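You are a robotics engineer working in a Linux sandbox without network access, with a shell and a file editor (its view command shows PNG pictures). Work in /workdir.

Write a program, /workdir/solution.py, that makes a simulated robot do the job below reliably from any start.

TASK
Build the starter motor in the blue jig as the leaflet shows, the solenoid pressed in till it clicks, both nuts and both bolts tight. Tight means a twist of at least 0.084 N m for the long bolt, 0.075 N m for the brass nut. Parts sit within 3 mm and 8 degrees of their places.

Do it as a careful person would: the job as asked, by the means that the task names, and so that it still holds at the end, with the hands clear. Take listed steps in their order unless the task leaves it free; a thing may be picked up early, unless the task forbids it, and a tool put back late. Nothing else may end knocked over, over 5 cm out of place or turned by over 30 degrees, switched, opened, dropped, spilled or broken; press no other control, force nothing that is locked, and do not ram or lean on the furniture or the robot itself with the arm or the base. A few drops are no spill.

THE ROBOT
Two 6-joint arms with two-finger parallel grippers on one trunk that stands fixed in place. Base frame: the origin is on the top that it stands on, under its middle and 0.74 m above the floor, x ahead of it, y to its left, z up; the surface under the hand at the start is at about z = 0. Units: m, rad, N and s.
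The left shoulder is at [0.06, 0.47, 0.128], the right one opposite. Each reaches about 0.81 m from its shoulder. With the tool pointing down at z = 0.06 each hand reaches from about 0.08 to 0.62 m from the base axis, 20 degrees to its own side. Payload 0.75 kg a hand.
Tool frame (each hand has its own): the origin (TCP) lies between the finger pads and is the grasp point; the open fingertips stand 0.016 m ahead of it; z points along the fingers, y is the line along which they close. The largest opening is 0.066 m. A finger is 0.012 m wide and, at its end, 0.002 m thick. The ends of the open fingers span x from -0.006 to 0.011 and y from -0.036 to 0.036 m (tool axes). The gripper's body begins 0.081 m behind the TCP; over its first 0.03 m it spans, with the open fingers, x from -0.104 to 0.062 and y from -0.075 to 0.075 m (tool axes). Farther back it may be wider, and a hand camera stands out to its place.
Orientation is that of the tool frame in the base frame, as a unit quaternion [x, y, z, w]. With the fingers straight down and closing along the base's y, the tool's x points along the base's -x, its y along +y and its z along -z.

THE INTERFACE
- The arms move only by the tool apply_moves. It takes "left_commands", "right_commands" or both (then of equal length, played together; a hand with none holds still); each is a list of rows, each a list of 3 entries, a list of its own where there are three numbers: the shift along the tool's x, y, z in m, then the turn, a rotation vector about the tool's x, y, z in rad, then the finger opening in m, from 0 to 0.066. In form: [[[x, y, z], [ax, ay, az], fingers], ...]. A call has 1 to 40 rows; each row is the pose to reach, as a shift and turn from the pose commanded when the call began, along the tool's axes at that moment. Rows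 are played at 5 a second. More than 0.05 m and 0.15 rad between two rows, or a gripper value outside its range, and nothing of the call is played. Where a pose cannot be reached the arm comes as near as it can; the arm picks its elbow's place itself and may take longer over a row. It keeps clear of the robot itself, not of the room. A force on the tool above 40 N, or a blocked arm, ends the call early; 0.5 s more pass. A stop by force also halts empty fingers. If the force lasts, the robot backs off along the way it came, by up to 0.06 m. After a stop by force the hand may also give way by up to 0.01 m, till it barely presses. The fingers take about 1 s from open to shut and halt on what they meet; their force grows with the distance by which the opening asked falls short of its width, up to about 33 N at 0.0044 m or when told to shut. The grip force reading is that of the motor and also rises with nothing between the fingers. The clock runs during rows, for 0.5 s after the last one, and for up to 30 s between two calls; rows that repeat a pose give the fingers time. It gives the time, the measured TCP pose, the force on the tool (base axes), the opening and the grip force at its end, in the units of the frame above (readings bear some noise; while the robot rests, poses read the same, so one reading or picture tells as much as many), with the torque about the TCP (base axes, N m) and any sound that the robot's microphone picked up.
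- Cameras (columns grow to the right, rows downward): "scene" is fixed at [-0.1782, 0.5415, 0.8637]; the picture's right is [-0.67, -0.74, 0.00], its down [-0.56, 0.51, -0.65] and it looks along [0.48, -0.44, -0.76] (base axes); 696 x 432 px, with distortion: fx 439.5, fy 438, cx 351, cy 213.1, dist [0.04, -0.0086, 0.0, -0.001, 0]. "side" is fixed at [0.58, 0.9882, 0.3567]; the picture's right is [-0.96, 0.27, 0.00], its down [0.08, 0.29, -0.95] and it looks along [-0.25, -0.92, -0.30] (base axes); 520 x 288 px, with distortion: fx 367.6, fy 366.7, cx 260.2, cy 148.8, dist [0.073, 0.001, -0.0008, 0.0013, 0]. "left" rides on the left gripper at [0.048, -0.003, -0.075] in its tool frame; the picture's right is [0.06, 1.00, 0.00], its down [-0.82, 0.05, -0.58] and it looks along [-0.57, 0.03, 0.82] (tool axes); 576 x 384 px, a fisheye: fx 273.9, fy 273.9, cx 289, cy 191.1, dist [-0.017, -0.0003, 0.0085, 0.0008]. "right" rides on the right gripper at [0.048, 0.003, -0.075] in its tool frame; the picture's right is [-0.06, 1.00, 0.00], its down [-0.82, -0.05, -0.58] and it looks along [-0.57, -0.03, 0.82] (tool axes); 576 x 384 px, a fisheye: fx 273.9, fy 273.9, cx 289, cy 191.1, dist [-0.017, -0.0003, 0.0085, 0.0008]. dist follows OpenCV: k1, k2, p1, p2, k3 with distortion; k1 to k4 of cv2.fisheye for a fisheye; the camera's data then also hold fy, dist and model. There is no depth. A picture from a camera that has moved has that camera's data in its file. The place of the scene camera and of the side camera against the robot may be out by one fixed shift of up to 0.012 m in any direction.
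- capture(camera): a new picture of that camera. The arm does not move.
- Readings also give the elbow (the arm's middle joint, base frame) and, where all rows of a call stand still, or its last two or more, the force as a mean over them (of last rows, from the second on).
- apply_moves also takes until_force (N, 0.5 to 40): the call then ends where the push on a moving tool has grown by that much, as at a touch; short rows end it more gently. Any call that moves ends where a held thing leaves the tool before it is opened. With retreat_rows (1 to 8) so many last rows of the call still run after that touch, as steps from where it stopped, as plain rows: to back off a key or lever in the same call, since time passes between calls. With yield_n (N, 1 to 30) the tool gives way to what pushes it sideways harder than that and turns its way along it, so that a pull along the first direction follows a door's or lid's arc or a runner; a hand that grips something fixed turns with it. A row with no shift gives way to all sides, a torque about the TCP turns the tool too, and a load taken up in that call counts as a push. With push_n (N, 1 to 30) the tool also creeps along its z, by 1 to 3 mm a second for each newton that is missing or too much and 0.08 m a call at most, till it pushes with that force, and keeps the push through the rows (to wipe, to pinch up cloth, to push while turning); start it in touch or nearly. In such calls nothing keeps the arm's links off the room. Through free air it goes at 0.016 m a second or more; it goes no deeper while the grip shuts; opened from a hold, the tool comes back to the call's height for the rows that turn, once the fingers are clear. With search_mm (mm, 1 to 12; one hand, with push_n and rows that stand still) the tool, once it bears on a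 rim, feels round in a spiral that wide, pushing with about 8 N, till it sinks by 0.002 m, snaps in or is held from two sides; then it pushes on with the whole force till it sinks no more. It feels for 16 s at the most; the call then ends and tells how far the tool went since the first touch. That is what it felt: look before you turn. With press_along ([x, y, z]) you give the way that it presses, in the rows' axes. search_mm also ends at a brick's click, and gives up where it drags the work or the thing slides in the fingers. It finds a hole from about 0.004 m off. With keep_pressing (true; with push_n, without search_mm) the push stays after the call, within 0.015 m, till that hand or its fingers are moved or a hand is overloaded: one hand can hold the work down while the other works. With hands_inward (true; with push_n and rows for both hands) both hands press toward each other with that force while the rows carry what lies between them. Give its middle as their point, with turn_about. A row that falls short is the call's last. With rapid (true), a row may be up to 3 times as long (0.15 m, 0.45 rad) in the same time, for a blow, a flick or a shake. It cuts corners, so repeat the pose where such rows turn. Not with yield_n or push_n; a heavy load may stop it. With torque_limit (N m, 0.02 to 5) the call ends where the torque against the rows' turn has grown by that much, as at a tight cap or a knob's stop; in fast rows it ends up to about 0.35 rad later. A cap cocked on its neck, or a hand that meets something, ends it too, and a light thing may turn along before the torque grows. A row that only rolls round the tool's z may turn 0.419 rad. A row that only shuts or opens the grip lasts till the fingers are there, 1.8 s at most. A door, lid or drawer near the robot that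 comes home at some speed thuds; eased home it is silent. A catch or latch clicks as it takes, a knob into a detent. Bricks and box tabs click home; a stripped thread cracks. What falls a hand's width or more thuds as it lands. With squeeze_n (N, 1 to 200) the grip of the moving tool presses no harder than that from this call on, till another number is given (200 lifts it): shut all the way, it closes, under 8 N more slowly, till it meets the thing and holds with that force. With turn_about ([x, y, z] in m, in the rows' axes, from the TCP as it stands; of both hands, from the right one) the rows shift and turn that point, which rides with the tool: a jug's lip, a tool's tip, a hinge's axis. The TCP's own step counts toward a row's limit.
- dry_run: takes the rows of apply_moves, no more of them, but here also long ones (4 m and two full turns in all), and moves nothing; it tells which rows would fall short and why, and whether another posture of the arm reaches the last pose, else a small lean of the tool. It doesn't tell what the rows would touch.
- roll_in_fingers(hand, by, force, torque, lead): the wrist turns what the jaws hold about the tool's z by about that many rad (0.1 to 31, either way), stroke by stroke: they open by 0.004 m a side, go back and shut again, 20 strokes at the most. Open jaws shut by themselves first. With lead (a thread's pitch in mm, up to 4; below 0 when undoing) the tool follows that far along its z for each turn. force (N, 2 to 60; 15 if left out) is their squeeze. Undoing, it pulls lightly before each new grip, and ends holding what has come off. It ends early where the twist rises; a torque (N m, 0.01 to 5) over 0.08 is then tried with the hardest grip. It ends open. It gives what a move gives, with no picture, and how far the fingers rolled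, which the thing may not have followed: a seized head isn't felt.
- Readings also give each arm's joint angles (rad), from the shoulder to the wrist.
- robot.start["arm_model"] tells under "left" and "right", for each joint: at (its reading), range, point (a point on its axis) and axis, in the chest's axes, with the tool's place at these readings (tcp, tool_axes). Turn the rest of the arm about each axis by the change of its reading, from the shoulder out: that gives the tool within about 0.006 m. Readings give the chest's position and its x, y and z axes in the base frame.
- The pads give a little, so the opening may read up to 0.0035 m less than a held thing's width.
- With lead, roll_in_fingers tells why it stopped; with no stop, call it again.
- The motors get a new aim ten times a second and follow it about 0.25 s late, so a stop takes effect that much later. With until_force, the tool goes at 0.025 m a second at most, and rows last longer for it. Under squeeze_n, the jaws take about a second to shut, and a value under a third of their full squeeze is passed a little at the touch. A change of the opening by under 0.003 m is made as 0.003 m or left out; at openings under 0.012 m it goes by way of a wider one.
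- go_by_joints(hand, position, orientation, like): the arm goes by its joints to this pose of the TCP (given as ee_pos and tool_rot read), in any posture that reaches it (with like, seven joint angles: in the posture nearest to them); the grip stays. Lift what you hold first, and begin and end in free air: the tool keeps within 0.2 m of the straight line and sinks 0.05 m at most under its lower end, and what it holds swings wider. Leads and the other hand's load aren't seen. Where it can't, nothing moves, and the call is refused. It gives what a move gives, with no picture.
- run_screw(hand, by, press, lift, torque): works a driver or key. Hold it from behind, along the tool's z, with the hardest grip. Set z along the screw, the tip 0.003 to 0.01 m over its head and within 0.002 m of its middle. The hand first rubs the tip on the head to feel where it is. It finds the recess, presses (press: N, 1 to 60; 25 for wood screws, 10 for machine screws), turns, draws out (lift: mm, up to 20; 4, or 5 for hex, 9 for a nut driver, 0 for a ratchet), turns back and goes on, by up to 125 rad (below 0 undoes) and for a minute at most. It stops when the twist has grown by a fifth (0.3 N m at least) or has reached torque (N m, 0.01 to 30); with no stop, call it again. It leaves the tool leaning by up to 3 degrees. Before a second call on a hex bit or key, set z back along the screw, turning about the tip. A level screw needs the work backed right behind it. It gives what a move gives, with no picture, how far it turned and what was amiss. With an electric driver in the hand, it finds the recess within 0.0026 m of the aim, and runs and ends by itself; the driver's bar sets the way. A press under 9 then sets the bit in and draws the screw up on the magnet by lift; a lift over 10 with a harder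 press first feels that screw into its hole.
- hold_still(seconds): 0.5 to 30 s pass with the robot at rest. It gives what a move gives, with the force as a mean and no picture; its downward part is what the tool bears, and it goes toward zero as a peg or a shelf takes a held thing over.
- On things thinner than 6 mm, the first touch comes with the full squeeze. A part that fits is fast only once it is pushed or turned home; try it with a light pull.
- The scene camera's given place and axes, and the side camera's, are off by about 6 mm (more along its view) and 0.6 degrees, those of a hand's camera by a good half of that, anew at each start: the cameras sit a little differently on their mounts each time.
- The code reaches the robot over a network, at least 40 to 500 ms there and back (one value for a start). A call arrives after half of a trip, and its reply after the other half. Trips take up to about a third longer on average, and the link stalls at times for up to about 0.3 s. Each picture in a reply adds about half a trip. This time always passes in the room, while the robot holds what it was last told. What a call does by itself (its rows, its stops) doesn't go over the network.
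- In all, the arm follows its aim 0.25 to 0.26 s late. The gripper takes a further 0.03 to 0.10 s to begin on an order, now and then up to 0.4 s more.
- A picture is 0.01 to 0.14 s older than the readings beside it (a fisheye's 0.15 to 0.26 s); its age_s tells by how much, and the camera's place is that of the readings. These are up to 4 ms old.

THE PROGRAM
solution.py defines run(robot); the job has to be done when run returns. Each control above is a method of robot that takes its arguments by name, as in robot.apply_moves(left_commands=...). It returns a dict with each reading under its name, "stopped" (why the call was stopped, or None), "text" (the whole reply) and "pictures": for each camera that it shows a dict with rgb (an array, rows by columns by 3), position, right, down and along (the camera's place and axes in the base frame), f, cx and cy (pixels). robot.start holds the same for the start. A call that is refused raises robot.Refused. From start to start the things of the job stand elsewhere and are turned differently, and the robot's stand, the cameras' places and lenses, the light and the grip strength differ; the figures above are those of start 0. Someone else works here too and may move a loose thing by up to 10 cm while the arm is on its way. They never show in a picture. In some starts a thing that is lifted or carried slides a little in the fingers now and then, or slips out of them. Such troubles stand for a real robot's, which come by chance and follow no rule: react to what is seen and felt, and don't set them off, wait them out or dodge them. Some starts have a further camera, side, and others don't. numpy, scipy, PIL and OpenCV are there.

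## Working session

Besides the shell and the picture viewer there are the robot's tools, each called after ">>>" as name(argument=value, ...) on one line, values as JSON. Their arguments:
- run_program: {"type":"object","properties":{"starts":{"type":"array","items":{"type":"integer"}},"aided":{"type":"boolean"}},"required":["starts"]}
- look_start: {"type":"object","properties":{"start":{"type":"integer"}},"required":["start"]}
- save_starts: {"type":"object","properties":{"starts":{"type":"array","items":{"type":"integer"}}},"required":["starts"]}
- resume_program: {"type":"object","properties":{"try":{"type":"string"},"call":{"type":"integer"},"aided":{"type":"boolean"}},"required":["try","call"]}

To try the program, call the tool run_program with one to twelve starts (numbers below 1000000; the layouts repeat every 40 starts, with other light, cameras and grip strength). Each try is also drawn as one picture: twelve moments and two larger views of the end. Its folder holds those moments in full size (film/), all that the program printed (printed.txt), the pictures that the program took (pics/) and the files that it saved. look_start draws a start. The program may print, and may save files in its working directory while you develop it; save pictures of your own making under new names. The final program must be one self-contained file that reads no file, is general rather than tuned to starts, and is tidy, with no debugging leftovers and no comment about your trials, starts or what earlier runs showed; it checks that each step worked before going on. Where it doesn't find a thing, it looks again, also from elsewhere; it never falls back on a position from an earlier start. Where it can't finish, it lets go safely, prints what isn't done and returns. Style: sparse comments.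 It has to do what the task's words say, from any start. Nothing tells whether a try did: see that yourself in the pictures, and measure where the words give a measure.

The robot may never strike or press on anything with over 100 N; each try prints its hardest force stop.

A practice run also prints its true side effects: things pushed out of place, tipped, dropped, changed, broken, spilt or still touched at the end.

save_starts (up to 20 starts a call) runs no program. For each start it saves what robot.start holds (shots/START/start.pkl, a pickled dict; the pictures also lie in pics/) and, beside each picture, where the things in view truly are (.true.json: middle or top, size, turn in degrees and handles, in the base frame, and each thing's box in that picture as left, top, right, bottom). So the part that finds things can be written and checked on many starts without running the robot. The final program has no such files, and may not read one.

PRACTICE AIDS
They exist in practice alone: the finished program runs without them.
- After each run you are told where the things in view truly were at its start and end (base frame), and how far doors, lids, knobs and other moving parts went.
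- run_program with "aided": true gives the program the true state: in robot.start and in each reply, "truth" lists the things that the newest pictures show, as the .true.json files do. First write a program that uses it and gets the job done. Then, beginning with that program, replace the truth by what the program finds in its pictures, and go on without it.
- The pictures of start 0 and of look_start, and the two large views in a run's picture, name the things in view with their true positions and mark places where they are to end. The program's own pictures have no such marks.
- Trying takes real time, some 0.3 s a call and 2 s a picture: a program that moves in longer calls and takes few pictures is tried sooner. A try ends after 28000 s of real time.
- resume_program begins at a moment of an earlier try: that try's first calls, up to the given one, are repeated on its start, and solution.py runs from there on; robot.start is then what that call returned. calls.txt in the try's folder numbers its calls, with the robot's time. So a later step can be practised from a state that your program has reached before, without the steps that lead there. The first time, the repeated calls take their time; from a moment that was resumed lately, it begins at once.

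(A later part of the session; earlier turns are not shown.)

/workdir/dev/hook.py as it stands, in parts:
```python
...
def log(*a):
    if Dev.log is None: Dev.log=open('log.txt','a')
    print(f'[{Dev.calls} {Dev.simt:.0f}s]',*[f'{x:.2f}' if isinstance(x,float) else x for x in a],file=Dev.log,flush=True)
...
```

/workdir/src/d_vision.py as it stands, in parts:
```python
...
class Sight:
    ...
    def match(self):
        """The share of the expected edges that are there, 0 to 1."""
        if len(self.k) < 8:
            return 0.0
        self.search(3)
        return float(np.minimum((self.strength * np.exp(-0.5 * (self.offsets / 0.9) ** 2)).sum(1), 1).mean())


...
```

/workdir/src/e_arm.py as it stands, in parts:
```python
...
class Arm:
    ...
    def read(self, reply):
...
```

>>> run_program(starts=[40,42,45,47,50,51,54,63], aided=true)

```text
start 40: the program ran to its end; ended at 4283 s after 2775 calls; force stops 0; side effects: none; picture: runs/052_start40/film.png
truly, at the start (base frame, m): nose casting middle [0.236, 0.27, 0.035], turned -78.0 degrees; pinion clutch middle [0.402, 0.225, 0.038], turned -6.0 degrees; ring gear middle [0.4, 0.526, 0.013], turned 11.0 degrees; planet carrier middle [0.663, 0.429, 0.038], turned -55.0 degrees; planet gear middle [0.599, 0.306, 0.006], turned 108.0 degrees; planet gear middle [0.135, 0.29, 0.006], turned -6.0 degrees; planet gear middle [0.204, 0.434, 0.006], turned 86.0 degrees; bearing plate middle [0.265, 0.526, 0.005], turned -9.0 degrees; armature middle [0.303, 0.45, 0.06], turned -107.0 degrees; magnet barrel middle [0.532, -0.331, 0.045], turned -131.0 degrees; solenoid plunger middle [0.414, -0.249, 0.022], turned 80.0 degrees; brush plate middle [0.202, 0.062, 0.009], turned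 -123.0 degrees; brush cover middle [0.376, -0.396, 0.02], turned -168.0 degrees; new solenoid middle [0.307, -0.248, 0.026], turned 43.0 degrees; long bolt middle [0.433, 0.034, 0.071], turned -101.0 degrees; long bolt middle [0.426, -0.009, 0.071], turned -101.0 degrees
truly, at the end (base frame, m): nose casting middle [0.323, 0.056, 0.079], turned -90.0 degrees; pinion clutch middle [0.324, 0.07, 0.058], turned -4.0 degrees; ring gear middle [0.324, 0.07, 0.111], turned 13.0 degrees; planet carrier middle [0.324, 0.07, 0.08], turned -106.0 degrees; planet gear middle [0.313, 0.059, 0.113], turned 18.0 degrees; planet gear middle [0.198, 0.447, 0.006], turned 101.0 degrees; bearing plate middle [0.324, 0.07, 0.125], turned -22.0 degrees; armature middle [0.324, 0.071, 0.167], turned -100.0 degrees; magnet barrel middle [0.324, 0.07, 0.155], turned -101.0 degrees; solenoid plunger middle [0.324, 0.007, 0.106], turned 66.0 degrees; brush plate middle [0.12, 0.137, 0.031], turned -50.0 degrees; brush cover middle [0.325, 0.071, 0.217], turned -90.0 degrees; new solenoid middle [0.122, 0.064, 0.026], turned -41.0 degrees; long bolt middle [0.366, 0.07, 0.164], turned -167.0 degrees; long bolt middle [0.282, 0.07, 0.164], turned -80.0 degrees; brass nut middle [0.164, -0.327, 0.007], turned -71.0 degrees
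FAILED place planet at 428 the planet couldn't be put in its place: no grasp was found for the planet
FAILED tighten nut at 1417 a nut didn't run home
FAILED tighten nut at 2175 a nut didn't run home
built 4269

start 42: the program ran to its end; ended at 1209 s after 847 calls; force stops 4, the hardest at 40 N; side effects: none; picture: runs/052_start42/film.png
truly, at the start (base frame, m): nose casting middle [0.285, 0.271, 0.035], turned -91.0 degrees; pinion clutch middle [0.446, 0.078, 0.038], turned -14.0 degrees; ring gear middle [0.27, 0.513, 0.013], turned 80.0 degrees; planet carrier middle [0.462, 0.151, 0.038], turned 35.0 degrees; planet gear middle [0.124, 0.228, 0.006], turned 164.0 degrees; planet gear middle [0.106, 0.188, 0.006], turned 7.0 degrees; planet gear middle [0.22, 0.136, 0.006], turned 133.0 degrees; bearing plate middle [0.159, 0.0, 0.005], turned 165.0 degrees; armature middle [0.388, 0.303, 0.06], turned 32.0 degrees; magnet barrel middle [0.256, -0.425, 0.045], turned 76.0 degrees; solenoid plunger middle [0.117, -0.254, 0.022], turned 27.0 degrees; brush plate middle [0.187, -0.075, 0.009], turned 13.0 degrees; brush cover middle [0.248, -0.279, 0.02], turned -132.0 degrees; new solenoid middle [0.589, -0.235, 0.026], turned -16.0 degrees; long bolt middle [0.465, -0.04, 0.071], turned -98.0 degrees; long bolt middle [0.46, -0.084, 0.071], turned -98.0 degrees
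truly, at the end (base frame, m): nose casting middle [0.323, 0.055, 0.079], turned -90.0 degrees; pinion clutch middle [0.325, 0.069, 0.058], turned -30.0 degrees; ring gear middle [0.325, 0.069, 0.111], turned 67.0 degrees; planet carrier middle [0.325, 0.07, 0.08], turned 32.0 degrees; planet gear middle [0.317, 0.083, 0.113], turned -159.0 degrees; planet gear middle [0.34, 0.07, 0.113], turned 31.0 degrees; planet gear middle [0.318, 0.056, 0.113], turned 132.0 degrees; bearing plate middle [0.326, 0.069, 0.125], turned 166.0 degrees; armature middle [0.326, 0.069, 0.167], turned 31.0 degrees; magnet barrel middle [0.325, 0.069, 0.155], turned 41.0 degrees; solenoid plunger middle [0.325, 0.006, 0.106], turned 24.0 degrees; brush plate middle [0.164, -0.135, 0.009], turned -92.0 degrees; brush cover middle [0.248, -0.279, 0.02], turned -132.0 degrees; new solenoid middle [0.325, 0.005, 0.153], turned -90.0 degrees; long bolt middle [0.468, -0.04, 0.071], turned -98.0 degrees; long bolt middle [0.462, -0.084, 0.071], turned -99.0 degrees
FAILED place brushes at 823 the brushes couldn't be put in its place: no free way for the left arm
stopped no free way for the left arm 1140 11

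start 45: the program ran to its end; ended at 3130 s after 2203 calls; force stops 3, the hardest at 40 N; side effects: st rest was pushed out of place; picture: runs/052_start45/film.png
truly, at the start (base frame, m): nose casting middle [0.343, 0.133, 0.035], turned -91.0 degrees; pinion clutch middle [0.678, 0.217, 0.038], turned 51.0 degrees; ring gear middle [0.448, 0.008, 0.013], turned 104.0 degrees; planet carrier middle [0.486, 0.257, 0.042], turned -89.0 degrees; planet gear middle [0.422, 0.353, 0.006], turned -68.0 degrees; planet gear middle [0.162, 0.321, 0.006], turned 145.0 degrees; planet gear middle [0.201, 0.349, 0.006], turned -94.0 degrees; bearing plate middle [0.299, 0.279, 0.005], turned 139.0 degrees; armature middle [0.192, 0.227, 0.06], turned -112.0 degrees; magnet barrel middle [0.607, -0.471, 0.045], turned -36.0 degrees; solenoid plunger middle [0.313, -0.154, 0.022], turned 19.0 degrees; brush plate middle [0.189, -0.24, 0.009], turned -162.0 degrees; brush cover middle [0.371, -0.44, 0.02], turned -77.0 degrees; new solenoid middle [0.427, -0.103, 0.026], turned -69.0 degrees; long bolt middle [0.473, -0.239, 0.071], turned -99.0 degrees; long bolt middle [0.467, -0.283, 0.071], turned -99.0 degrees
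truly, at the end (base frame, m): nose casting middle [0.307, -0.154, 0.057], turned 135.0 degrees; pinion clutch middle [0.33, -0.153, 0.055], turned -46.0 degrees; ring gear middle [0.293, -0.188, 0.056], turned -47.0 degrees; planet carrier middle [0.314, -0.168, 0.055], turned 134.0 degrees; planet gear middle [0.293, -0.196, 0.041], turned 133.0 degrees; planet gear middle [0.28, -0.18, 0.057], turned -47.0 degrees; planet gear middle [0.297, -0.197, 0.067], turned 134.0 degrees; bearing plate middle [0.281, -0.198, 0.055], turned -36.0 degrees; armature middle [0.252, -0.228, 0.055], turned 135.0 degrees; magnet barrel middle [0.262, -0.217, 0.057], turned 135.0 degrees; solenoid plunger middle [0.253, -0.139, 0.05], turned -46.0 degrees; brush plate middle [0.218, -0.233, 0.054], turned 135.0 degrees; brush cover middle [0.217, -0.263, 0.056], turned 135.0 degrees; new solenoid middle [0.22, -0.171, 0.05], turned 135.0 degrees; long bolt middle [0.257, -0.23, 0.015], turned -45.0 degrees; long bolt middle [0.252, -0.224, 0.098], turned 133.0 degrees
FAILED tighten bolt at 1752 a bolt didn't run home
FAILED tighten bolt at 2200 a bolt didn't run home
built 3121

start 47: the program ran to its end; ended at 1115 s after 735 calls; force stops 0; side effects: none; picture: runs/052_start47/film.png
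truly, at the start (base frame, m): nose casting middle [0.192, 0.167, 0.035], turned -164.0 degrees; pinion clutch middle [0.384, 0.343, 0.038], turned -175.0 degrees; ring gear middle [0.102, 0.287, 0.013], turned -89.0 degrees; planet carrier middle [0.603, 0.22, 0.038], turned 145.0 degrees; planet gear middle [0.301, 0.246, 0.006], turned 41.0 degrees; planet gear middle [0.408, 0.135, 0.006], turned 26.0 degrees; planet gear middle [0.447, 0.076, 0.006], turned -112.0 degrees; bearing plate middle [0.159, -0.004, 0.005], turned 178.0 degrees; armature middle [0.37, 0.175, 0.022], turned -4.0 degrees; magnet barrel middle [0.488, -0.427, 0.045], turned -115.0 degrees; solenoid plunger middle [0.218, -0.453, 0.022], turned 121.0 degrees; brush plate middle [0.455, -0.04, 0.009], turned 111.0 degrees; brush cover middle [0.125, -0.27, 0.02], turned 177.0 degrees; new solenoid middle [0.281, -0.242, 0.026], turned 87.0 degrees; long bolt middle [0.489, -0.156, 0.071], turned -99.0 degrees; long bolt middle [0.483, -0.2, 0.071], turned -99.0 degrees
truly, at the end (base frame, m): nose casting middle [0.323, -0.044, 0.079], turned -90.0 degrees; pinion clutch middle [0.325, -0.029, 0.058], turned 174.0 degrees; ring gear middle [0.325, -0.03, 0.111], turned -105.0 degrees; planet carrier middle [0.325, -0.029, 0.08], turned 97.0 degrees; bearing plate middle [0.325, -0.03, 0.125], turned -143.0 degrees; armature middle [0.324, -0.03, 0.167], turned -32.0 degrees; magnet barrel middle [0.325, -0.03, 0.155], turned -112.0 degrees; solenoid plunger middle [0.325, -0.094, 0.106], turned 104.0 degrees; brush plate middle [0.455, -0.04, 0.009], turned 111.0 degrees; brush cover middle [0.125, -0.27, 0.02], turned 177.0 degrees; new solenoid middle [0.448, -0.422, 0.027],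 turned 87.0 degrees; long bolt middle [0.489, -0.156, 0.071], turned -99.0 degrees; long bolt middle [0.483, -0.2, 0.071], turned -99.0 degrees; brass nut middle [0.195, -0.181, 0.005], turned -49.0 degrees; brass nut middle [0.288, -0.345, 0.005], turned -141.0 degrees; square block middle [0.365, -0.225, 0.012], turned -90.0 degrees
FAILED place solenoid at 712 the solenoid couldn't be put in its place: no place was found to set the solenoid down
stopped dev 1064 13

start 50: the program ran to its end; ended at 3023 s after 2160 calls; force stops 0; side effects: none; picture: runs/052_start50/film.png
truly, at the start (base frame, m): nose casting middle [0.315, 0.212, 0.035], turned -102.0 degrees; pinion clutch middle [0.567, 0.224, 0.038], turned -176.0 degrees; ring gear middle [0.583, 0.362, 0.013], turned -61.0 degrees; planet carrier middle [0.252, 0.357, 0.038], turned 127.0 degrees; planet gear middle [0.239, 0.086, 0.006], turned -24.0 degrees; planet gear middle [0.184, 0.111, 0.006], turned 162.0 degrees; planet gear middle [0.206, 0.251, 0.006], turned 96.0 degrees; bearing plate middle [0.442, 0.015, 0.005], turned 166.0 degrees; armature middle [0.472, 0.42, 0.06], turned -100.0 degrees; magnet barrel middle [0.583, -0.402, 0.045], turned 69.0 degrees; solenoid plunger middle [0.224, -0.331, 0.022], turned -32.0 degrees; brush plate middle [0.252, -0.21, 0.016], turned -154.0 degrees; brush cover middle [0.19, -0.082, 0.02], turned -88.0 degrees; new solenoid middle [0.398, -0.414, 0.026], turned 106.0 degrees; long bolt middle [0.478, -0.195, 0.071], turned -111.0 degrees; long bolt middle [0.463, -0.236, 0.071], turned -111.0 degrees
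truly, at the end (base frame, m): nose casting middle [0.322, -0.123, 0.089], turned 79.0 degrees; pinion clutch middle [0.323, -0.108, 0.106], turned 177.0 degrees; ring gear middle [0.325, -0.158, 0.097], turned 20.0 degrees; planet gear middle [0.312, -0.162, 0.087], turned 146.0 degrees; planet gear middle [0.339, -0.162, 0.089], turned -176.0 degrees; planet gear middle [0.324, -0.166, 0.111], turned -40.0 degrees; bearing plate middle [0.325, -0.174, 0.092], turned -175.0 degrees; armature middle [0.327, -0.215, 0.086], turned 150.0 degrees; magnet barrel middle [0.326, -0.2, 0.09], turned -40.0 degrees; solenoid plunger middle [0.328, -0.153, 0.034], turned 7.0 degrees; brush plate middle [0.329, -0.238, 0.062], turned 84.0 degrees; brush cover middle [0.329, -0.264, 0.08], turned 81.0 degrees; new solenoid middle [0.329, -0.187, 0.028], turned 92.0 degrees; long bolt middle [0.369, -0.211, 0.09], turned 20.0 degrees; long bolt middle [0.285, -0.214, 0.087], turned 170.0 degrees; brass nut middle [0.346, -0.223, 0.02], turned 166.0 degrees
FAILED place planet at 593 the planet couldn't be put in its place: no grasp was found for the planet
FAILED tighten bolt at 2158 a bolt didn't run home
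built 3013

start 51: the program ran to its end; ended at 1917 s after 1398 calls; force stops 5, the hardest at 52 N; side effects: none; picture: runs/052_start51/film.png
truly, at the start (base frame, m): nose casting middle [0.315, 0.097, 0.035], turned -81.0 degrees; pinion clutch middle [0.071, 0.139, 0.02], turned -138.0 degrees; ring gear middle [0.007, 0.256, 0.013], turned -164.0 degrees; planet carrier middle [0.552, 0.288, 0.038], turned -32.0 degrees; planet gear middle [0.188, -0.005, 0.006], turned 49.0 degrees; planet gear middle [0.488, 0.219, 0.006], turned -71.0 degrees; planet gear middle [0.131, -0.158, 0.006], turned -156.0 degrees; bearing plate middle [0.109, 0.057, 0.005], turned 90.0 degrees; armature middle [0.263, 0.357, 0.06], turned -173.0 degrees; magnet barrel middle [0.388, -0.629, 0.045], turned -75.0 degrees; solenoid plunger middle [0.573, -0.432, 0.022], turned -140.0 degrees; brush plate middle [0.1, -0.14, 0.009], turned -120.0 degrees; brush cover middle [0.257, -0.386, 0.02], turned 123.0 degrees; new solenoid middle [0.416, -0.05, 0.026], turned -18.0 degrees; long bolt middle [0.426, -0.153, 0.071], turned -121.0 degrees; long bolt middle [0.404, -0.191, 0.071], turned -121.0 degrees
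truly, at the end (base frame, m): nose casting middle [0.274, -0.095, 0.079], turned -90.0 degrees; pinion clutch middle [0.275, -0.081, 0.058], turned -124.0 degrees; ring gear middle [0.298, -0.073, 0.126], turned 113.0 degrees; planet carrier middle [0.297, -0.072, 0.114], turned 159.0 degrees; planet gear middle [0.261, -0.094, 0.087], turned 133.0 degrees; planet gear middle [0.305, -0.06, 0.127], turned 13.0 degrees; planet gear middle [0.319, -0.077, 0.142], turned 117.0 degrees; bearing plate middle [0.238, -0.105, 0.115], turned 57.0 degrees; armature middle [0.398, -0.136, 0.023], turned 18.0 degrees; magnet barrel middle [0.388, -0.629, 0.045], turned -75.0 degrees; solenoid plunger middle [0.573, -0.432, 0.022], turned -140.0 degrees; brush plate middle [0.1, -0.14, 0.009], turned -120.0 degrees; brush cover middle [0.257, -0.386, 0.02], turned 123.0 degrees; new solenoid middle [0.416, -0.05, 0.026], turned -18.0 degrees; long bolt middle [0.462, -0.195, 0.071], turned -90.0 degrees; long bolt middle [0.462, -0.239, 0.071], turned -89.0 degrees
FAILED place planet at 820 the planet couldn't be put in its place: no grasp was found for the planet
FAILED place bearing at 1031 the bearing couldn't be put in its place: it wasn't found
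FAILED place armature at 1388 the armature couldn't be put in its place: no place was found to set the armature down
stopped no place was found to set the armature down 1878 16

start 54: the program ran to its end; ended at 2466 s after 1788 calls; force stops 0; side effects: none; picture: runs/052_start54/film.png
truly, at the start (base frame, m): nose casting middle [0.326, 0.191, 0.035], turned -81.0 degrees; pinion clutch middle [0.473, 0.038, 0.038], turned 57.0 degrees; ring gear middle [0.19, 0.091, 0.013], turned 86.0 degrees; planet carrier middle [0.41, -0.03, 0.038], turned 9.0 degrees; planet gear middle [0.395, 0.361, 0.006], turned -44.0 degrees; planet gear middle [0.38, 0.074, 0.006], turned 11.0 degrees; planet gear middle [0.24, -0.006, 0.006], turned 73.0 degrees; bearing plate middle [0.076, 0.268, 0.005], turned -108.0 degrees; armature middle [0.256, 0.419, 0.06], turned -121.0 degrees; magnet barrel middle [0.355, -0.497, 0.045], turned -178.0 degrees; solenoid plunger middle [0.422, -0.513, 0.022], turned 3.0 degrees; brush plate middle [0.561, -0.405, 0.009], turned 76.0 degrees; brush cover middle [0.186, -0.335, 0.02], turned -115.0 degrees; new solenoid middle [0.358, -0.388, 0.049], turned -80.0 degrees; long bolt middle [0.475, -0.14, 0.071], turned -112.0 degrees; long bolt middle [0.46, -0.181, 0.071], turned -112.0 degrees
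truly, at the end (base frame, m): nose casting middle [0.355, -0.091, 0.085], turned -156.0 degrees; pinion clutch middle [0.359, -0.07, 0.093], turned 27.0 degrees; ring gear middle [0.381, -0.115, 0.09], turned 23.0 degrees; planet carrier middle [0.369, -0.089, 0.092], turned 55.0 degrees; planet gear middle [0.377, -0.121, 0.075], turned 24.0 degrees; bearing plate middle [0.389, -0.13, 0.087], turned -148.0 degrees; armature middle [0.407, -0.167, 0.085], turned -152.0 degrees; magnet barrel middle [0.4, -0.154, 0.087], turned -154.0 degrees; solenoid plunger middle [0.332, -0.132, 0.053], turned 32.0 degrees; brush plate middle [0.404, -0.199, 0.072], turned -156.0 degrees; brush cover middle [0.429, -0.212, 0.083], turned -156.0 degrees; new solenoid middle [0.353, -0.173, 0.05], turned -156.0 degrees; long bolt middle [0.428, -0.152, 0.053], turned -150.0 degrees; long bolt middle [0.385, -0.178, 0.121], turned -155.0 degrees; brass nut middle [0.464, -0.027, 0.005], turned 117.0 degrees; brass nut middle [0.209, -0.509, 0.005], turned -21.0 degrees
ldn't be put in its place: the fingers missed the nut
FAILED place nut at 876 the nut couldn't be put in its place: the nut is turned otherwise than it seemed
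FAILED tighten bolt at 1785 Non-positive determinant (left-handed or null coordinate frame) in rotation matrix 0: [[ 0.  -0.  -0. ]
 [-0.   0.   0. ]
 [-0.   0.   0.1]].
Traceback (most recent call last):
  File "solution.py", line 2050, in run
    self.look(0.0007)
    ~~~~~~~~~^^^^^^^^
  File "solution.py", line 1988, in look
    sights = self.fitter.study(views, {screw: [guess]}, self.seat.socket)
  File "solution.py", line 1637, in study
    hunt([s for s in sights if s.view is view and s.thing not in subjects], view.tool)
    ~~~~^^^^^^^^^^^^^^^^^^^^^^^^^^^^^^^^^^^^^^^^^^^^^^^^^^^^^^^^^^^^^^^^^^^^^^^^^^^^^^
  File "solution.py", line 700, in hunt
    root, rows = np.linalg.cholesky(guess.spread), []
                 ~~~~~~~~~~~~~~~~~~^^^^^^^^^^^^^^
numpy.linalg.LinAlgError: Matrix is not positive definite

During handling of the above exception, another exception occurred:

Traceback (most recent call last):
  File "solution.py", line 2744, in work
    try: getattr(job,action)(seat)
         ~~~~~~~~~~~~~~~~~~~^^^^^^
  File "solution.py", line 2602, in tighten
    if screwing.run(short):
       ~~~~~~~~~~~~^^^^^^^
  File "solution.py", line 2056, in run
    arm.go(arm.tool @ shift(z=-0.025), 0.06)
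    ~~~~~~^^^^^^^^^^^^^^^^^^^^^^^^^^^^^^^^^^
  File "solution.py", line 943, in go
    whole = self.follow(self.line(T), speed, free)
                        ~~~~~~~~~^^^
  File "solution.py", line 850, in line
    move = untwist(inv(start) @ T)
  File "solution.py", line 82, in untwist
    return np.r_[T[:3, 3], Rotation.from_matrix(T[:3, :3]).as_rotvec()]
                           ~~~~~~~~~~~~~~~~~~~~^^^^^^^^^^^
  File "scipy/spatial/transform/_rotation.pyx", line 1143, in scipy.spatial.transform._rotation.Rotation.from_matrix
ValueError: Non-positive determinant (left-handed or null coordinate frame) in rotation matrix 0: [[ 0.  -0.  -0. ]
 [-0.   0.   0. ]
 [-0.   0.   0.1]].
built 2450

start 63: the program ran to its end; ended at 4438 s after 3414 calls; force stops 0; side effects: none; picture: runs/052_start63/film.png
truly, at the start (base frame, m): nose casting middle [0.356, 0.33, 0.035], turned -76.0 degrees; pinion clutch middle [0.204, 0.294, 0.038], turned 121.0 degrees; ring gear middle [0.234, 0.508, 0.013], turned 88.0 degrees; planet carrier middle [0.231, 0.422, 0.015], turned -10.0 degrees; planet gear middle [0.09, 0.119, 0.006], turned -78.0 degrees; planet gear middle [0.543, 0.484, 0.006], turned -164.0 degrees; planet gear middle [0.422, 0.536, 0.006], turned -70.0 degrees; bearing plate middle [0.194, 0.117, 0.005], turned -24.0 degrees; armature middle [0.493, 0.176, 0.06], turned -55.0 degrees; magnet barrel middle [0.476, -0.261, 0.045], turned -19.0 degrees; solenoid plunger middle [0.377, -0.389, 0.022], turned 91.0 degrees; brush plate middle [0.161, -0.297, 0.009], turned -125.0 degrees; brush cover middle [0.364, -0.278, 0.02], turned -163.0 degrees; new solenoid middle [0.176, -0.039, 0.026], turned -170.0 degrees; long bolt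 middle [0.485, -0.053, 0.071], turned -84.0 degrees; long bolt middle [0.491, -0.097, 0.071], turned -84.0 degrees
truly, at the end (base frame, m): nose casting middle [0.323, 0.055, 0.079], turned -90.0 degrees; pinion clutch middle [0.326, 0.069, 0.058], turned 110.0 degrees; ring gear middle [0.325, 0.069, 0.111], turned 99.0 degrees; planet carrier middle [0.326, 0.069, 0.08], turned -96.0 degrees; planet gear middle [0.341, 0.068, 0.113], turned -50.0 degrees; planet gear middle [0.32, 0.083, 0.113], turned -158.0 degrees; planet gear middle [0.33, 0.054, 0.116], turned 109.0 degrees; bearing plate middle [0.344, 0.344, 0.005], turned 73.0 degrees; armature middle [0.493, 0.176, 0.06], turned -55.0 degrees; magnet barrel middle [0.476, -0.261, 0.045], turned -19.0 degrees; solenoid plunger middle [0.377, -0.389, 0.022], turned 91.0 degrees; brush plate middle [0.161, -0.297, 0.009], turned -125.0 degrees; brush cover middle [0.364, -0.278, 0.02], turned -163.0 degrees; new solenoid middle [0.176, -0.039, 0.026], turned -170.0 degrees; long bolt middle [0.485, -0.053, 0.071], turned -84.0 degrees; long bolt middle [0.491, -0.097, 0.071], turned -84.0 degrees
FAILED place planet at 501 the planet couldn't be put in its place: no grasp was found for the planet
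FAILED place bearing at 3410 the bearing couldn't be put in its place: the bearing slipped out of the fingers
stopped dev 4428 17
```

```bash
cd /workdir/runs; for s in 40 42 45 47 50 51 54 63; do echo "== $s"; grep -E "CHECKPOINT|TROUBLE|FAILED" 052_start$s/log.txt | awk '/CHECKPOINT/{printf "%s%s %s-%s; ", $1,$2,$4,$5; last=$0; next}{print "\n   " $0} END{print "\n" last}' | cut -c1-420 | uniq -c -f2 | cut -c5- | head -40; done
```

```text
== 40
  1 [91168s] place-nose; [132255s] place-pinion; [178329s] place-ring; [215384s] place-carrier; [290494s] place-planet; 
  1    [303 516s] TROUBLE the fingers missed the planet
  1 [346575s] place-planet; [390634s] place-planet; 
  1    [403 662s] TROUBLE the fingers missed the planet
  1 
  1    [417 688s] TROUBLE the fingers missed the planet
  1 
  1    [428 711s] TROUBLE the fingers missed the planet
  1 
  1    [428 711s] TROUBLE no grasp was found for the planet
  1 
  1    [428 711s] TROUBLE no grasp was found for the planet
  1 
  1    [428 711s] TROUBLE no grasp was found for the planet
  1 
  1    [428 711s] TROUBLE no grasp was found for the planet
  1 
  1    [428 711s] TROUBLE no grasp was found for the planet
  1 
  1    [428 711s] TROUBLE no grasp was found for the planet
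  1 
  1    [428 711s] TROUBLE no grasp was found for the planet
  1 
  1    [428 711s] TROUBLE no grasp was found for the planet
  1 
  1    [428 711s] TROUBLE no grasp was found for the planet
  1 
  1    [428 711s] FAILED place planet the planet couldn't be put in its place: no grasp was found for the planet
  1 [428711s] place-bearing; [459763s] place-armature; [498818s] place-barrel; [626991s] place-plunger; [6641044s] place-solenoid; [7361147s] click-solenoid; [7561188s] place-brushes; [8191281s] place-nut; [8571333s] tighten-nut; 
  1    [1025 1601s] TROUBLE the left arm can't reach along that line
  1 
  1    [1417 2145s] TROUBLE the left arm can't reach along that line
  1 
  1    [1417 2145s] FAILED tighten nut a nut didn't run home
  1 [14172145s] place-nut; 
  1    [1420 2157s] TROUBLE the nut is turned otherwise than it seemed
  1 
  1    [1423 2163s] TROUBLE the nut is turned otherwise than it seemed
  1 
  1    [1426 2168s] TROUBLE the nut is turned otherwise than it seemed
== 42
  1 [90131s] place-nose; [136216s] place-pinion; [210309s] place-ring; [241350s] place-carrier; [294419s] place-planet; [337460s] place-planet; [385509s] place-planet; [431564s] place-bearing; 
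  1    [432 568s] TROUBLE no free way for the left arm
  1 [472620s] place-armature; [510664s] place-barrel; [580745s] place-plunger; [623792s] place-solenoid; 
  1    [643 818s] TROUBLE in insert the right arm was stopped on its way
  1 
  1    [646 823s] TROUBLE in insert the right arm was stopped on its way
  1 
  1    [650 836s] TROUBLE the right arm was stopped on its way
  1 
  1    [653 845s] TROUBLE the right arm was stopped on its way
  1 [743960s] click-solenoid; [760996s] place-brushes; 
  1    [768 1017s] TROUBLE no free way for the left arm
  1 
  1    [784 1044s] TROUBLE in insert no free way for the left arm
  1 
  1    [786 1050s] TROUBLE in insert no free way for the left arm
  1 
  1    [817 1093s] TROUBLE in insert no free way for the left arm
  1 
  1    [819 1101s] TROUBLE in insert no free way for the left arm
  1 
  1    [820 1106s] TROUBLE no free way for the left arm
  1 
  1    [821 1118s] TROUBLE no free way for the left arm
  1 
  1    [822 1128s] TROUBLE no free way for the left arm
  1 
  1    [823 1140s] TROUBLE no free way for the left arm
  1 
  1    [823 1140s] TROUBLE no free way for the left arm
  1 
  1    [823 1140s] TROUBLE no free way for the left arm
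  1 
  1    [823 1140s] TROUBLE no free way for the left arm
  1 
  1    [823 1140s] TROUBLE no free way for the left arm
  1 
  1    [823 1140s] TROUBLE no free way for the left arm
  1 
  1    [823 1140s] TROUBLE no free way for the left arm
== 45
  1 [89138s] place-nose; [127221s] place-pinion; [177297s] place-ring; [210332s] place-carrier; [257396s] place-planet; 
  1    [271 415s] TROUBLE the fingers missed the planet
  1 
  1    [274 422s] TROUBLE the planet isn't where it was
  1 [322487s] place-planet; [357534s] place-planet; [419627s] place-bearing; [459676s] place-armature; 
  1    [462 686s] TROUBLE the left arm can't reach along that line
  1 [509740s] place-barrel; [599856s] place-plunger; [634907s] place-solenoid; [691973s] click-solenoid; [7091007s] place-brushes; [7551066s] place-nut; [7941116s] tighten-nut; [8991293s] place-nut; 
  1    [903 1301s] TROUBLE the nut is turned otherwise than it seemed
  1 [9451355s] tighten-nut; [10251503s] place-cover; [10741560s] place-bolt; [11431654s] place-bolt; [12631852s] snug-bolt; [13411984s] tighten-bolt; 
  1    [1602 2349s] TROUBLE the bolt is turned otherwise than it seemed
  1 
  1    [1605 2355s] TROUBLE the bolt is turned otherwise than it seemed
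  1 
  1    [1609 2368s] TROUBLE the bolt isn't where it was
  1 
  1    [1627 2398s] TROUBLE the bolt isn't where it was
  1 
  1    [1638 2416s] TROUBLE no grasp was found for the bolt
  1 
  1    [1638 2416s] TROUBLE no grasp was found for the bolt
  1 
  1    [1638 2416s] TROUBLE no grasp was found for the bolt
  1 
  1    [1638 2416s] TROUBLE no grasp was found for the bolt
  1 
  1    [1638 2416s] TROUBLE no grasp was found for the bolt
  1 
  1    [1638 2416s] TROUBLE no grasp was found for the bolt
  1 
  1    [1638 2416s] TROUBLE no grasp was found for the bolt
  1 
  1    [1638 2416s] TROUBLE no grasp was found for the bolt
  1 
  1    [1638 2416s] TROUBLE the bolt couldn't be put in its place: no grasp was found for the bolt
  1 
  1    [1752 2536s] FAILED tighten bolt a bolt didn't run home
  1 [17522536s] tighten-bolt; 
  1    [1896 2673s] TROUBLE the right arm can't reach along that line
  1 
  1    [1944 2726s] TROUBLE the bolt isn't where it was
== 47
  1 [92153s] place-nose; [144250s] place-pinion; [208345s] place-ring; [243389s] place-carrier; [292461s] place-planet; [333518s] place-planet; [374580s] place-planet; [411630s] place-bearing; [447686s] place-armature; [499761s] place-barrel; [548826s] place-plunger; [583878s] place-solenoid; 
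  1    [703 1036s] TROUBLE in insert the solenoid doesn't go in
  1 
  1    [707 1049s] TROUBLE no place was found to set the solenoid down
  1 
  1    [708 1051s] TROUBLE no place was found to set the solenoid down
  1 
  1    [709 1054s] TROUBLE no place was found to set the solenoid down
  1 
  1    [710 1058s] TROUBLE no place was found to set the solenoid down
  1 
  1    [711 1061s] TROUBLE no place was found to set the solenoid down
  1 
  1    [712 1064s] TROUBLE no place was found to set the solenoid down
  1 
  1    [712 1064s] TROUBLE no place was found to set the solenoid down
  1 
  1    [712 1064s] TROUBLE no place was found to set the solenoid down
  1 
  1    [712 1064s] TROUBLE no place was found to set the solenoid down
  1 
  1    [712 1064s] TROUBLE no place was found to set the solenoid down
  1 
  1    [712 1064s] TROUBLE no place was found to set the solenoid down
  1 
  1    [712 1064s] TROUBLE no place was found to set the solenoid down
  1 
  1    [712 1064s] FAILED place solenoid the solenoid couldn't be put in its place: no place was found to set the solenoid down
  1 
  1 [583 878s] CHECKPOINT place solenoid rss 431 583 real 984 wait 766 cpu 107
== 50
  1 [145245s] place-nose; [182320s] place-pinion; [234396s] place-ring; 
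  1    [241 406s] TROUBLE the ring isn't where it was
  1 [289471s] place-carrier; 
  1    [305 504s] TROUBLE the fingers missed the carrier
  1 
  1    [308 518s] TROUBLE the carrier isn't where it was
  1 
  1    [358 599s] TROUBLE the fingers missed the carrier
  1 
  1    [371 625s] TROUBLE the fingers missed the carrier
  1 
  1    [377 643s] TROUBLE the carrier isn't where it was
  1 [450734s] place-planet; [502791s] place-planet; [543838s] place-planet; 
  1    [593 893s] TROUBLE no grasp was found for the planet
  1 
  1    [593 893s] TROUBLE no grasp was found for the planet
  1 
  1    [593 893s] TROUBLE no grasp was found for the planet
  1 
  1    [593 893s] TROUBLE no grasp was found for the planet
  1 
  1    [593 893s] TROUBLE no grasp was found for the planet
  1 
  1    [593 893s] TROUBLE no grasp was found for the planet
  1 
  1    [593 893s] TROUBLE no grasp was found for the planet
  1 
  1    [593 893s] TROUBLE no grasp was found for the planet
  1 
  1    [593 893s] TROUBLE no grasp was found for the planet
  1 
  1    [593 893s] TROUBLE no grasp was found for the planet
  1 
  1    [593 893s] TROUBLE no grasp was found for the planet
  1 
  1    [593 893s] FAILED place planet the planet couldn't be put in its place: no grasp was found for the planet
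  1 [593893s] place-bearing; [632958s] place-armature; [6731007s] place-barrel; [7401090s] place-plunger; [7771141s] place-solenoid; [8401215s] click-solenoid; [8581248s] place-brushes; [9031302s] place-nut; 
  1    [907 1310s] TROUBLE the nut is turned otherwise than it seemed
  1 [9451353s] tighten-nut; [10391496s] place-nut; 
  1    [1043 1504s] TROUBLE the nut is turned otherwise than it seemed
== 51
  1 [90147s] place-nose; [132230s] place-pinion; [211338s] place-ring; [245383s] place-carrier; [300459s] place-planet; [340509s] place-planet; [371546s] place-planet; 
  1    [455 657s] TROUBLE in insert the planet slipped out of the fingers
  1 
  1    [455 657s] TROUBLE the planet slipped out of the fingers
  1 
  1    [606 823s] TROUBLE in insert no free way for the left arm
  1 
  1    [607 826s] TROUBLE in insert no free way for the left arm
  1 
  1    [656 890s] TROUBLE in insert the right arm can't reach along that line
  1 
  1    [729 975s] TROUBLE the planet isn't where it was
  1 
  1    [742 995s] TROUBLE the planet isn't where it was
  1 
  1    [754 1020s] TROUBLE the planet is turned otherwise than it seemed
  1 
  1    [757 1027s] TROUBLE the planet isn't where it was
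  1 
  1    [797 1129s] TROUBLE the fingers missed the planet
  1 
  1    [801 1138s] TROUBLE the planet isn't where it was
  1 
  1    [820 1168s] TROUBLE no grasp was found for the planet
  1 
  1    [820 1168s] TROUBLE no grasp was found for the planet
  1 
  1    [820 1168s] FAILED place planet the planet couldn't be put in its place: no grasp was found for the planet
  1 [8201168s] place-bearing; 
  1    [876 1246s] TROUBLE in insert the bearing slipped out of the fingers
  1 
  1    [876 1246s] TROUBLE the bearing slipped out of the fingers
  1 
  1    [1031 1464s] FAILED place bearing the bearing couldn't be put in its place: it wasn't found
  1 [10311464s] place-armature; 
  1    [1215 1682s] TROUBLE in insert the armature doesn't go in
  1 
  1    [1385 1871s] TROUBLE in insert the armature doesn't go in
  1 
  1    [1386 1873s] TROUBLE no place was found to set the armature down
== 54
  1 [92151s] place-nose; [132238s] place-pinion; [188319s] place-ring; [223371s] place-carrier; [269440s] place-planet; [312493s] place-planet; [352538s] place-planet; 
  1    [402 607s] TROUBLE no grasp was found for the planet
  1 
  1    [402 607s] TROUBLE no grasp was found for the planet
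  1 
  1    [402 607s] TROUBLE no grasp was found for the planet
  1 
  1    [402 607s] TROUBLE no grasp was found for the planet
  1 
  1    [402 607s] TROUBLE no grasp was found for the planet
  1 
  1    [402 607s] TROUBLE no grasp was found for the planet
  1 
  1    [402 607s] TROUBLE no grasp was found for the planet
  1 
  1    [402 607s] TROUBLE no grasp was found for the planet
  1 
  1    [402 607s] TROUBLE no grasp was found for the planet
  1 
  1    [402 607s] TROUBLE no grasp was found for the planet
  1 
  1    [402 607s] TROUBLE no grasp was found for the planet
  1 
  1    [402 607s] FAILED place planet the planet couldn't be put in its place: no grasp was found for the planet
  1 [402607s] place-bearing; [436672s] place-armature; [481728s] place-barrel; [542805s] place-plunger; [576849s] place-solenoid; [624909s] click-solenoid; [640946s] place-brushes; [6911016s] place-nut; 
  1    [729 1064s] TROUBLE the nut is turned otherwise than it seemed
  1 
  1    [739 1083s] TROUBLE the fingers missed the nut
  1 
  1    [752 1104s] TROUBLE the fingers missed the nut
  1 
  1    [755 1111s] TROUBLE the nut is turned otherwise than it seemed
  1 
  1    [769 1130s] TROUBLE the fingers missed the nut
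  1 
  1    [773 1140s] TROUBLE the nut is turned otherwise than it seemed
  1 
  1    [777 1151s] TROUBLE the nut is turned otherwise than it seemed
  1 
  1    [791 1173s] TROUBLE the fingers missed the nut
== 63
  1 [92155s] place-nose; 
  1    [108 210s] TROUBLE the nose slipped out of the fingers
  1 [155270s] place-pinion; [203332s] place-ring; [239384s] place-carrier; 
  1    [254 418s] TROUBLE the fingers missed the carrier
  1 [305490s] place-planet; 
  1    [318 514s] TROUBLE the fingers missed the planet
  1 [353555s] place-planet; [425656s] place-planet; 
  1    [469 707s] TROUBLE in insert the left arm can't reach along that line
  1 
  1    [501 743s] TROUBLE no grasp was found for the planet
  1 
  1    [501 743s] TROUBLE no grasp was found for the planet
  1 
  1    [501 743s] TROUBLE no grasp was found for the planet
  1 
  1    [501 743s] TROUBLE no grasp was found for the planet
  1 
  1    [501 743s] TROUBLE no grasp was found for the planet
  1 
  1    [501 743s] TROUBLE no grasp was found for the planet
  1 
  1    [501 743s] TROUBLE no grasp was found for the planet
  1 
  1    [501 743s] TROUBLE no grasp was found for the planet
  1 
  1    [501 743s] TROUBLE no grasp was found for the planet
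  1 
  1    [501 743s] TROUBLE no grasp was found for the planet
  1 
  1    [501 743s] TROUBLE no grasp was found for the planet
  1 
  1    [501 743s] FAILED place planet the planet couldn't be put in its place: no grasp was found for the planet
  1 [501743s] place-bearing; 
  1    [644 937s] TROUBLE in insert the bearing doesn't go in
  1 
  1    [773 1076s] TROUBLE in insert the bearing doesn't go in
  1 
  1    [924 1270s] TROUBLE in insert the bearing doesn't go in
  1 
  1    [1048 1404s] TROUBLE in insert the bearing doesn't go in
```

```bash
cd /workdir; cat > dev/sm.py <<'E'
import sys,glob,re
for d in sorted(glob.glob(f'/workdir/runs/{sys.argv[1]}*')):
    out=[];last=None;n=0;cp=''
    try: L=open(d+'/log.txt').read().split('\n')
    except Exception: continue
    for l in L:
        m=re.match(r'\[(\d+) (\d+)s\] (CHECKPOINT|TROUBLE|FAILED)\s(.*)',l)
        if not m: continue
        c,t,k,r=m.groups()
        if k=='CHECKPOINT': w=r.split(); out.append(f' {w[0][0]}:{w[1][:4]}@{c}'); cp=f'{t}s '+' '.join(w[2:]); last=None
        elif k=='FAILED': out.append(' FAILED')
        else:
            r=r.replace('the ','').replace('in insert','I')[:30]
            if r!=last: out.append(f' [{c} {r}]')
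            last=r
    print('==',d.split('/')[-1],cp); print(''.join(out)[:int(sys.argv[2]) if len(sys.argv)>2 else 1100])
E
cat > dev/lg.sh <<'E'
#!/bin/bash
# lg.sh RUN_START from to [grep]
awk -v a=$2 -v b=$3 '{c=substr($1,2)+0; if($1~/^\[/) on=(c>=a&&c<=b); if(on) print}' /workdir/runs/$1/log.txt | grep -E "${4:-.}" | sed -E 's/\[ +/[/g; s/ +/ /g; s/np.float64//g' | cut -c1-${W:-190}
E
chmod +x dev/lg.sh; dev/lg.sh 052_start45 1263 1600 'stroke|look|driver|tighten|CHECK|reply' | awk 'NR<30||NR%2==0' | head -90
```

```text
[1263 1852s] CHECKPOINT snug bolt rss 457 1263 real 2841 wait 2578 cpu 169
[1263 1852s] driver 1 1.50 0.04
[1264 1854s] reply apply_moves None stops so far: 1, the hardest at 40 N
[1265 1860s] reply apply_moves None stops so far: 1, the hardest at 40 N
[1266 1862s] reply apply_moves None stops so far: 1, the hardest at 40 N
[1267 1865s] reply apply_moves None stops so far: 1, the hardest at 40 N
[1269 1865s] look 7.36 [0.5 0.6 7.1 -0.3 -0. -1.2] 0.62 0.66 []
[1270 1867s] reply apply_moves None stops so far: 1, the hardest at 40 N
[1271 1869s] reply apply_moves None stops so far: 1, the hardest at 40 N
[1272 1869s] reply apply_moves None stops so far: 1, the hardest at 40 N
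[1273 1870s] reply apply_moves None stops so far: 1, the hardest at 40 N
[1274 1871s] reply apply_moves None stops so far: 1, the hardest at 40 N
[1275 1872s] reply apply_moves None stops so far: 1, the hardest at 40 N
[1276 1874s] reply apply_moves None stops so far: 1, the hardest at 40 N
[1277 1879s] reply apply_moves None stops so far: 1, the hardest at 40 N
[1277 1879s] stroke -109.56 165.44 275.19 False 9.20 [-2.8 -8.7 -1.4] -0.39
[1278 1881s] reply apply_moves None stops so far: 1, the hardest at 40 N
[1279 1884s] reply apply_moves None stops so far: 1, the hardest at 40 N
[1280 1885s] reply apply_moves None stops so far: 1, the hardest at 40 N
[1281 1886s] reply apply_moves None stops so far: 1, the hardest at 40 N
[1282 1887s] reply apply_moves None stops so far: 1, the hardest at 40 N
[1283 1888s] reply apply_moves None stops so far: 1, the hardest at 40 N
[1284 1893s] reply apply_moves None stops so far: 1, the hardest at 40 N
[1284 1893s] stroke -134.73 165.27 299.37 False 9.20 [-2.3 -5.5 0.6] -0.94
[1285 1894s] reply apply_moves None stops so far: 1, the hardest at 40 N
[1287 1894s] look 5.79 [0.4 0.7 6.3 0.3 -0.1 39.6] 0.55 0.64 []
[1288 1898s] reply apply_moves None stops so far: 1, the hardest at 40 N
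[1289 1900s] reply apply_moves None stops so far: 1, the hardest at 40 N
[1290 1900s] reply apply_moves None stops so far: 1, the hardest at 40 N
[1291 1901s] reply apply_moves None stops so far: 1, the hardest at 40 N
[1293 1908s] reply apply_moves None stops so far: 1, the hardest at 40 N
[1294 1910s] reply apply_moves None stops so far: 1, the hardest at 40 N
[1297 1914s] reply apply_moves None stops so far: 1, the hardest at 40 N
[1299 1916s] reply apply_moves None stops so far: 1, the hardest at 40 N
[1301 1918s] reply apply_moves None stops so far: 1, the hardest at 40 N
[1302 1922s] stroke -156.30 143.70 299.20 False 9.20 [2.2 2.5 0.4] -0.94
[1305 1924s] look 4.29 [0. 0.2 4.4 -0. -0.1 54.1] 0.60 0.63 []
[1307 1929s] reply apply_moves None stops so far: 1, the hardest at 40 N
[1309 1931s] reply apply_moves None stops so far: 1, the hardest at 40 N
[1311 1936s] reply apply_moves None stops so far: 1, the hardest at 40 N
[1312 1938s] reply apply_moves None stops so far: 1, the hardest at 40 N
[1315 1942s] reply apply_moves None stops so far: 1, the hardest at 40 N
[1317 1944s] reply apply_moves None stops so far: 1, the hardest at 40 N
[1319 1946s] reply apply_moves None stops so far: 1, the hardest at 40 N
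[1320 1951s] stroke -147.19 152.81 299.31 False 9.20 [-1.5 -3.3 0.9] 0.72
[1323 1953s] look 2.86 [0.4 0.3 2.7 -0.2 -0.1 41.6] 0.61 0.58 []
[1325 1958s] reply apply_moves None stops so far: 1, the hardest at 40 N
[1327 1964s] reply apply_moves None stops so far: 1, the hardest at 40 N
[1328 1965s] reply apply_moves None stops so far: 1, the hardest at 40 N
[1331 1969s] reply apply_moves None stops so far: 1, the hardest at 40 N
[1333 1972s] reply apply_moves None stops so far: 1, the hardest at 40 N
[1335 1977s] reply apply_moves None stops so far: 1, the hardest at 40 N
[1336 1979s] tighten False 77.29 9.80 0.02
[1337 1980s] tighten False 80.62 9.80 -0.03
[1338 1982s] reply apply_moves None stops so far: 1, the hardest at 40 N
[1341 1984s] reply apply_moves None stops so far: 1, the hardest at 40 N
[1341 1984s] driver 1 12.00 -0.15
[1343 1987s] reply apply_moves None stops so far: 1, the hardest at 40 N
[1345 1995s] reply apply_moves None stops so far: 1, the hardest at 40 N
[1348 1997s] reply apply_moves None stops so far: 1, the hardest at 40 N
[1350 1999s] reply apply_moves None stops so far: 1, the hardest at 40 N
[1352 2001s] reply apply_moves None stops so far: 1, the hardest at 40 N
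[1354 2003s] reply apply_moves None stops so far: 1, the hardest at 40 N
[1355 2006s] stroke -119.21 165.79 284.99 False 9.20 [6.6 8.9 9.2] 1.60
[1357 2011s] reply apply_moves None stops so far: 1, the hardest at 40 N
[1359 2013s] reply apply_moves None stops so far: 1, the hardest at 40 N
[1361 2016s] reply apply_moves None stops so far: 1, the hardest at 40 N
[1362 2020s] stroke -134.02 165.98 299.60 False 9.20 [-1.1 -1.9 -0.3] 2.14
[1365 2021s] look 4.75 [0.2 0.3 5.4 0.1 0.2 -54.6] 0.48 0.46 []
[1367 2027s] reply apply_moves None stops so far: 1, the hardest at 40 N
[1369 2029s] reply apply_moves None stops so far: 1, the hardest at 40 N
[1370 2035s] stroke -146.25 153.75 299.43 False 9.50 [3.8 4.4 5.1] 0.74
[1373 2036s] look 4.76 [-0.2 0. 5.5 -0. 0. -34.7] 0.56 0.32 []
[1375 2041s] reply apply_moves None stops so far: 1, the hardest at 40 N
[1376 2046s] stroke -106.19 163.81 269.00 False 9.00 [2.5 3.8 2.5] 0.76
[1378 2051s] reply apply_moves None stops so far: 1, the hardest at 40 N
[1380 2058s] reply apply_moves None stops so far: 1, the hardest at 40 N
[1381 2060s] reply apply_moves None stops so far: 1, the hardest at 40 N
[1384 2064s] reply apply_moves None stops so far: 1, the hardest at 40 N
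[1386 2065s] reply apply_moves None stops so far: 1, the hardest at 40 N
[1388 2068s] reply apply_moves None stops so far: 1, the hardest at 40 N
[1389 2072s] stroke -127.83 162.17 289.92 False 9.50 [4.5 6.5 6.1] 1.88
[1392 2073s] look 2.94 [0.2 0. 1.7 0. 0.1 -48.5] 0.49 0.42 []
[1394 2079s] reply apply_moves None stops so far: 1, the hardest at 40 N
[1396 2080s] reply apply_moves None stops so far: 1, the hardest at 40 N
[1398 2087s] reply apply_moves None stops so far: 1, the hardest at 40 N
[1399 2088s] reply apply_moves None stops so far: 1, the hardest at 40 N
[1402 2093s] reply apply_moves None stops so far: 1, the hardest at 40 N
[1404 2094s] reply apply_moves None stops so far: 1, the hardest at 40 N
[1406 2100s] reply apply_moves None stops so far: 1, the hardest at 40 N
```

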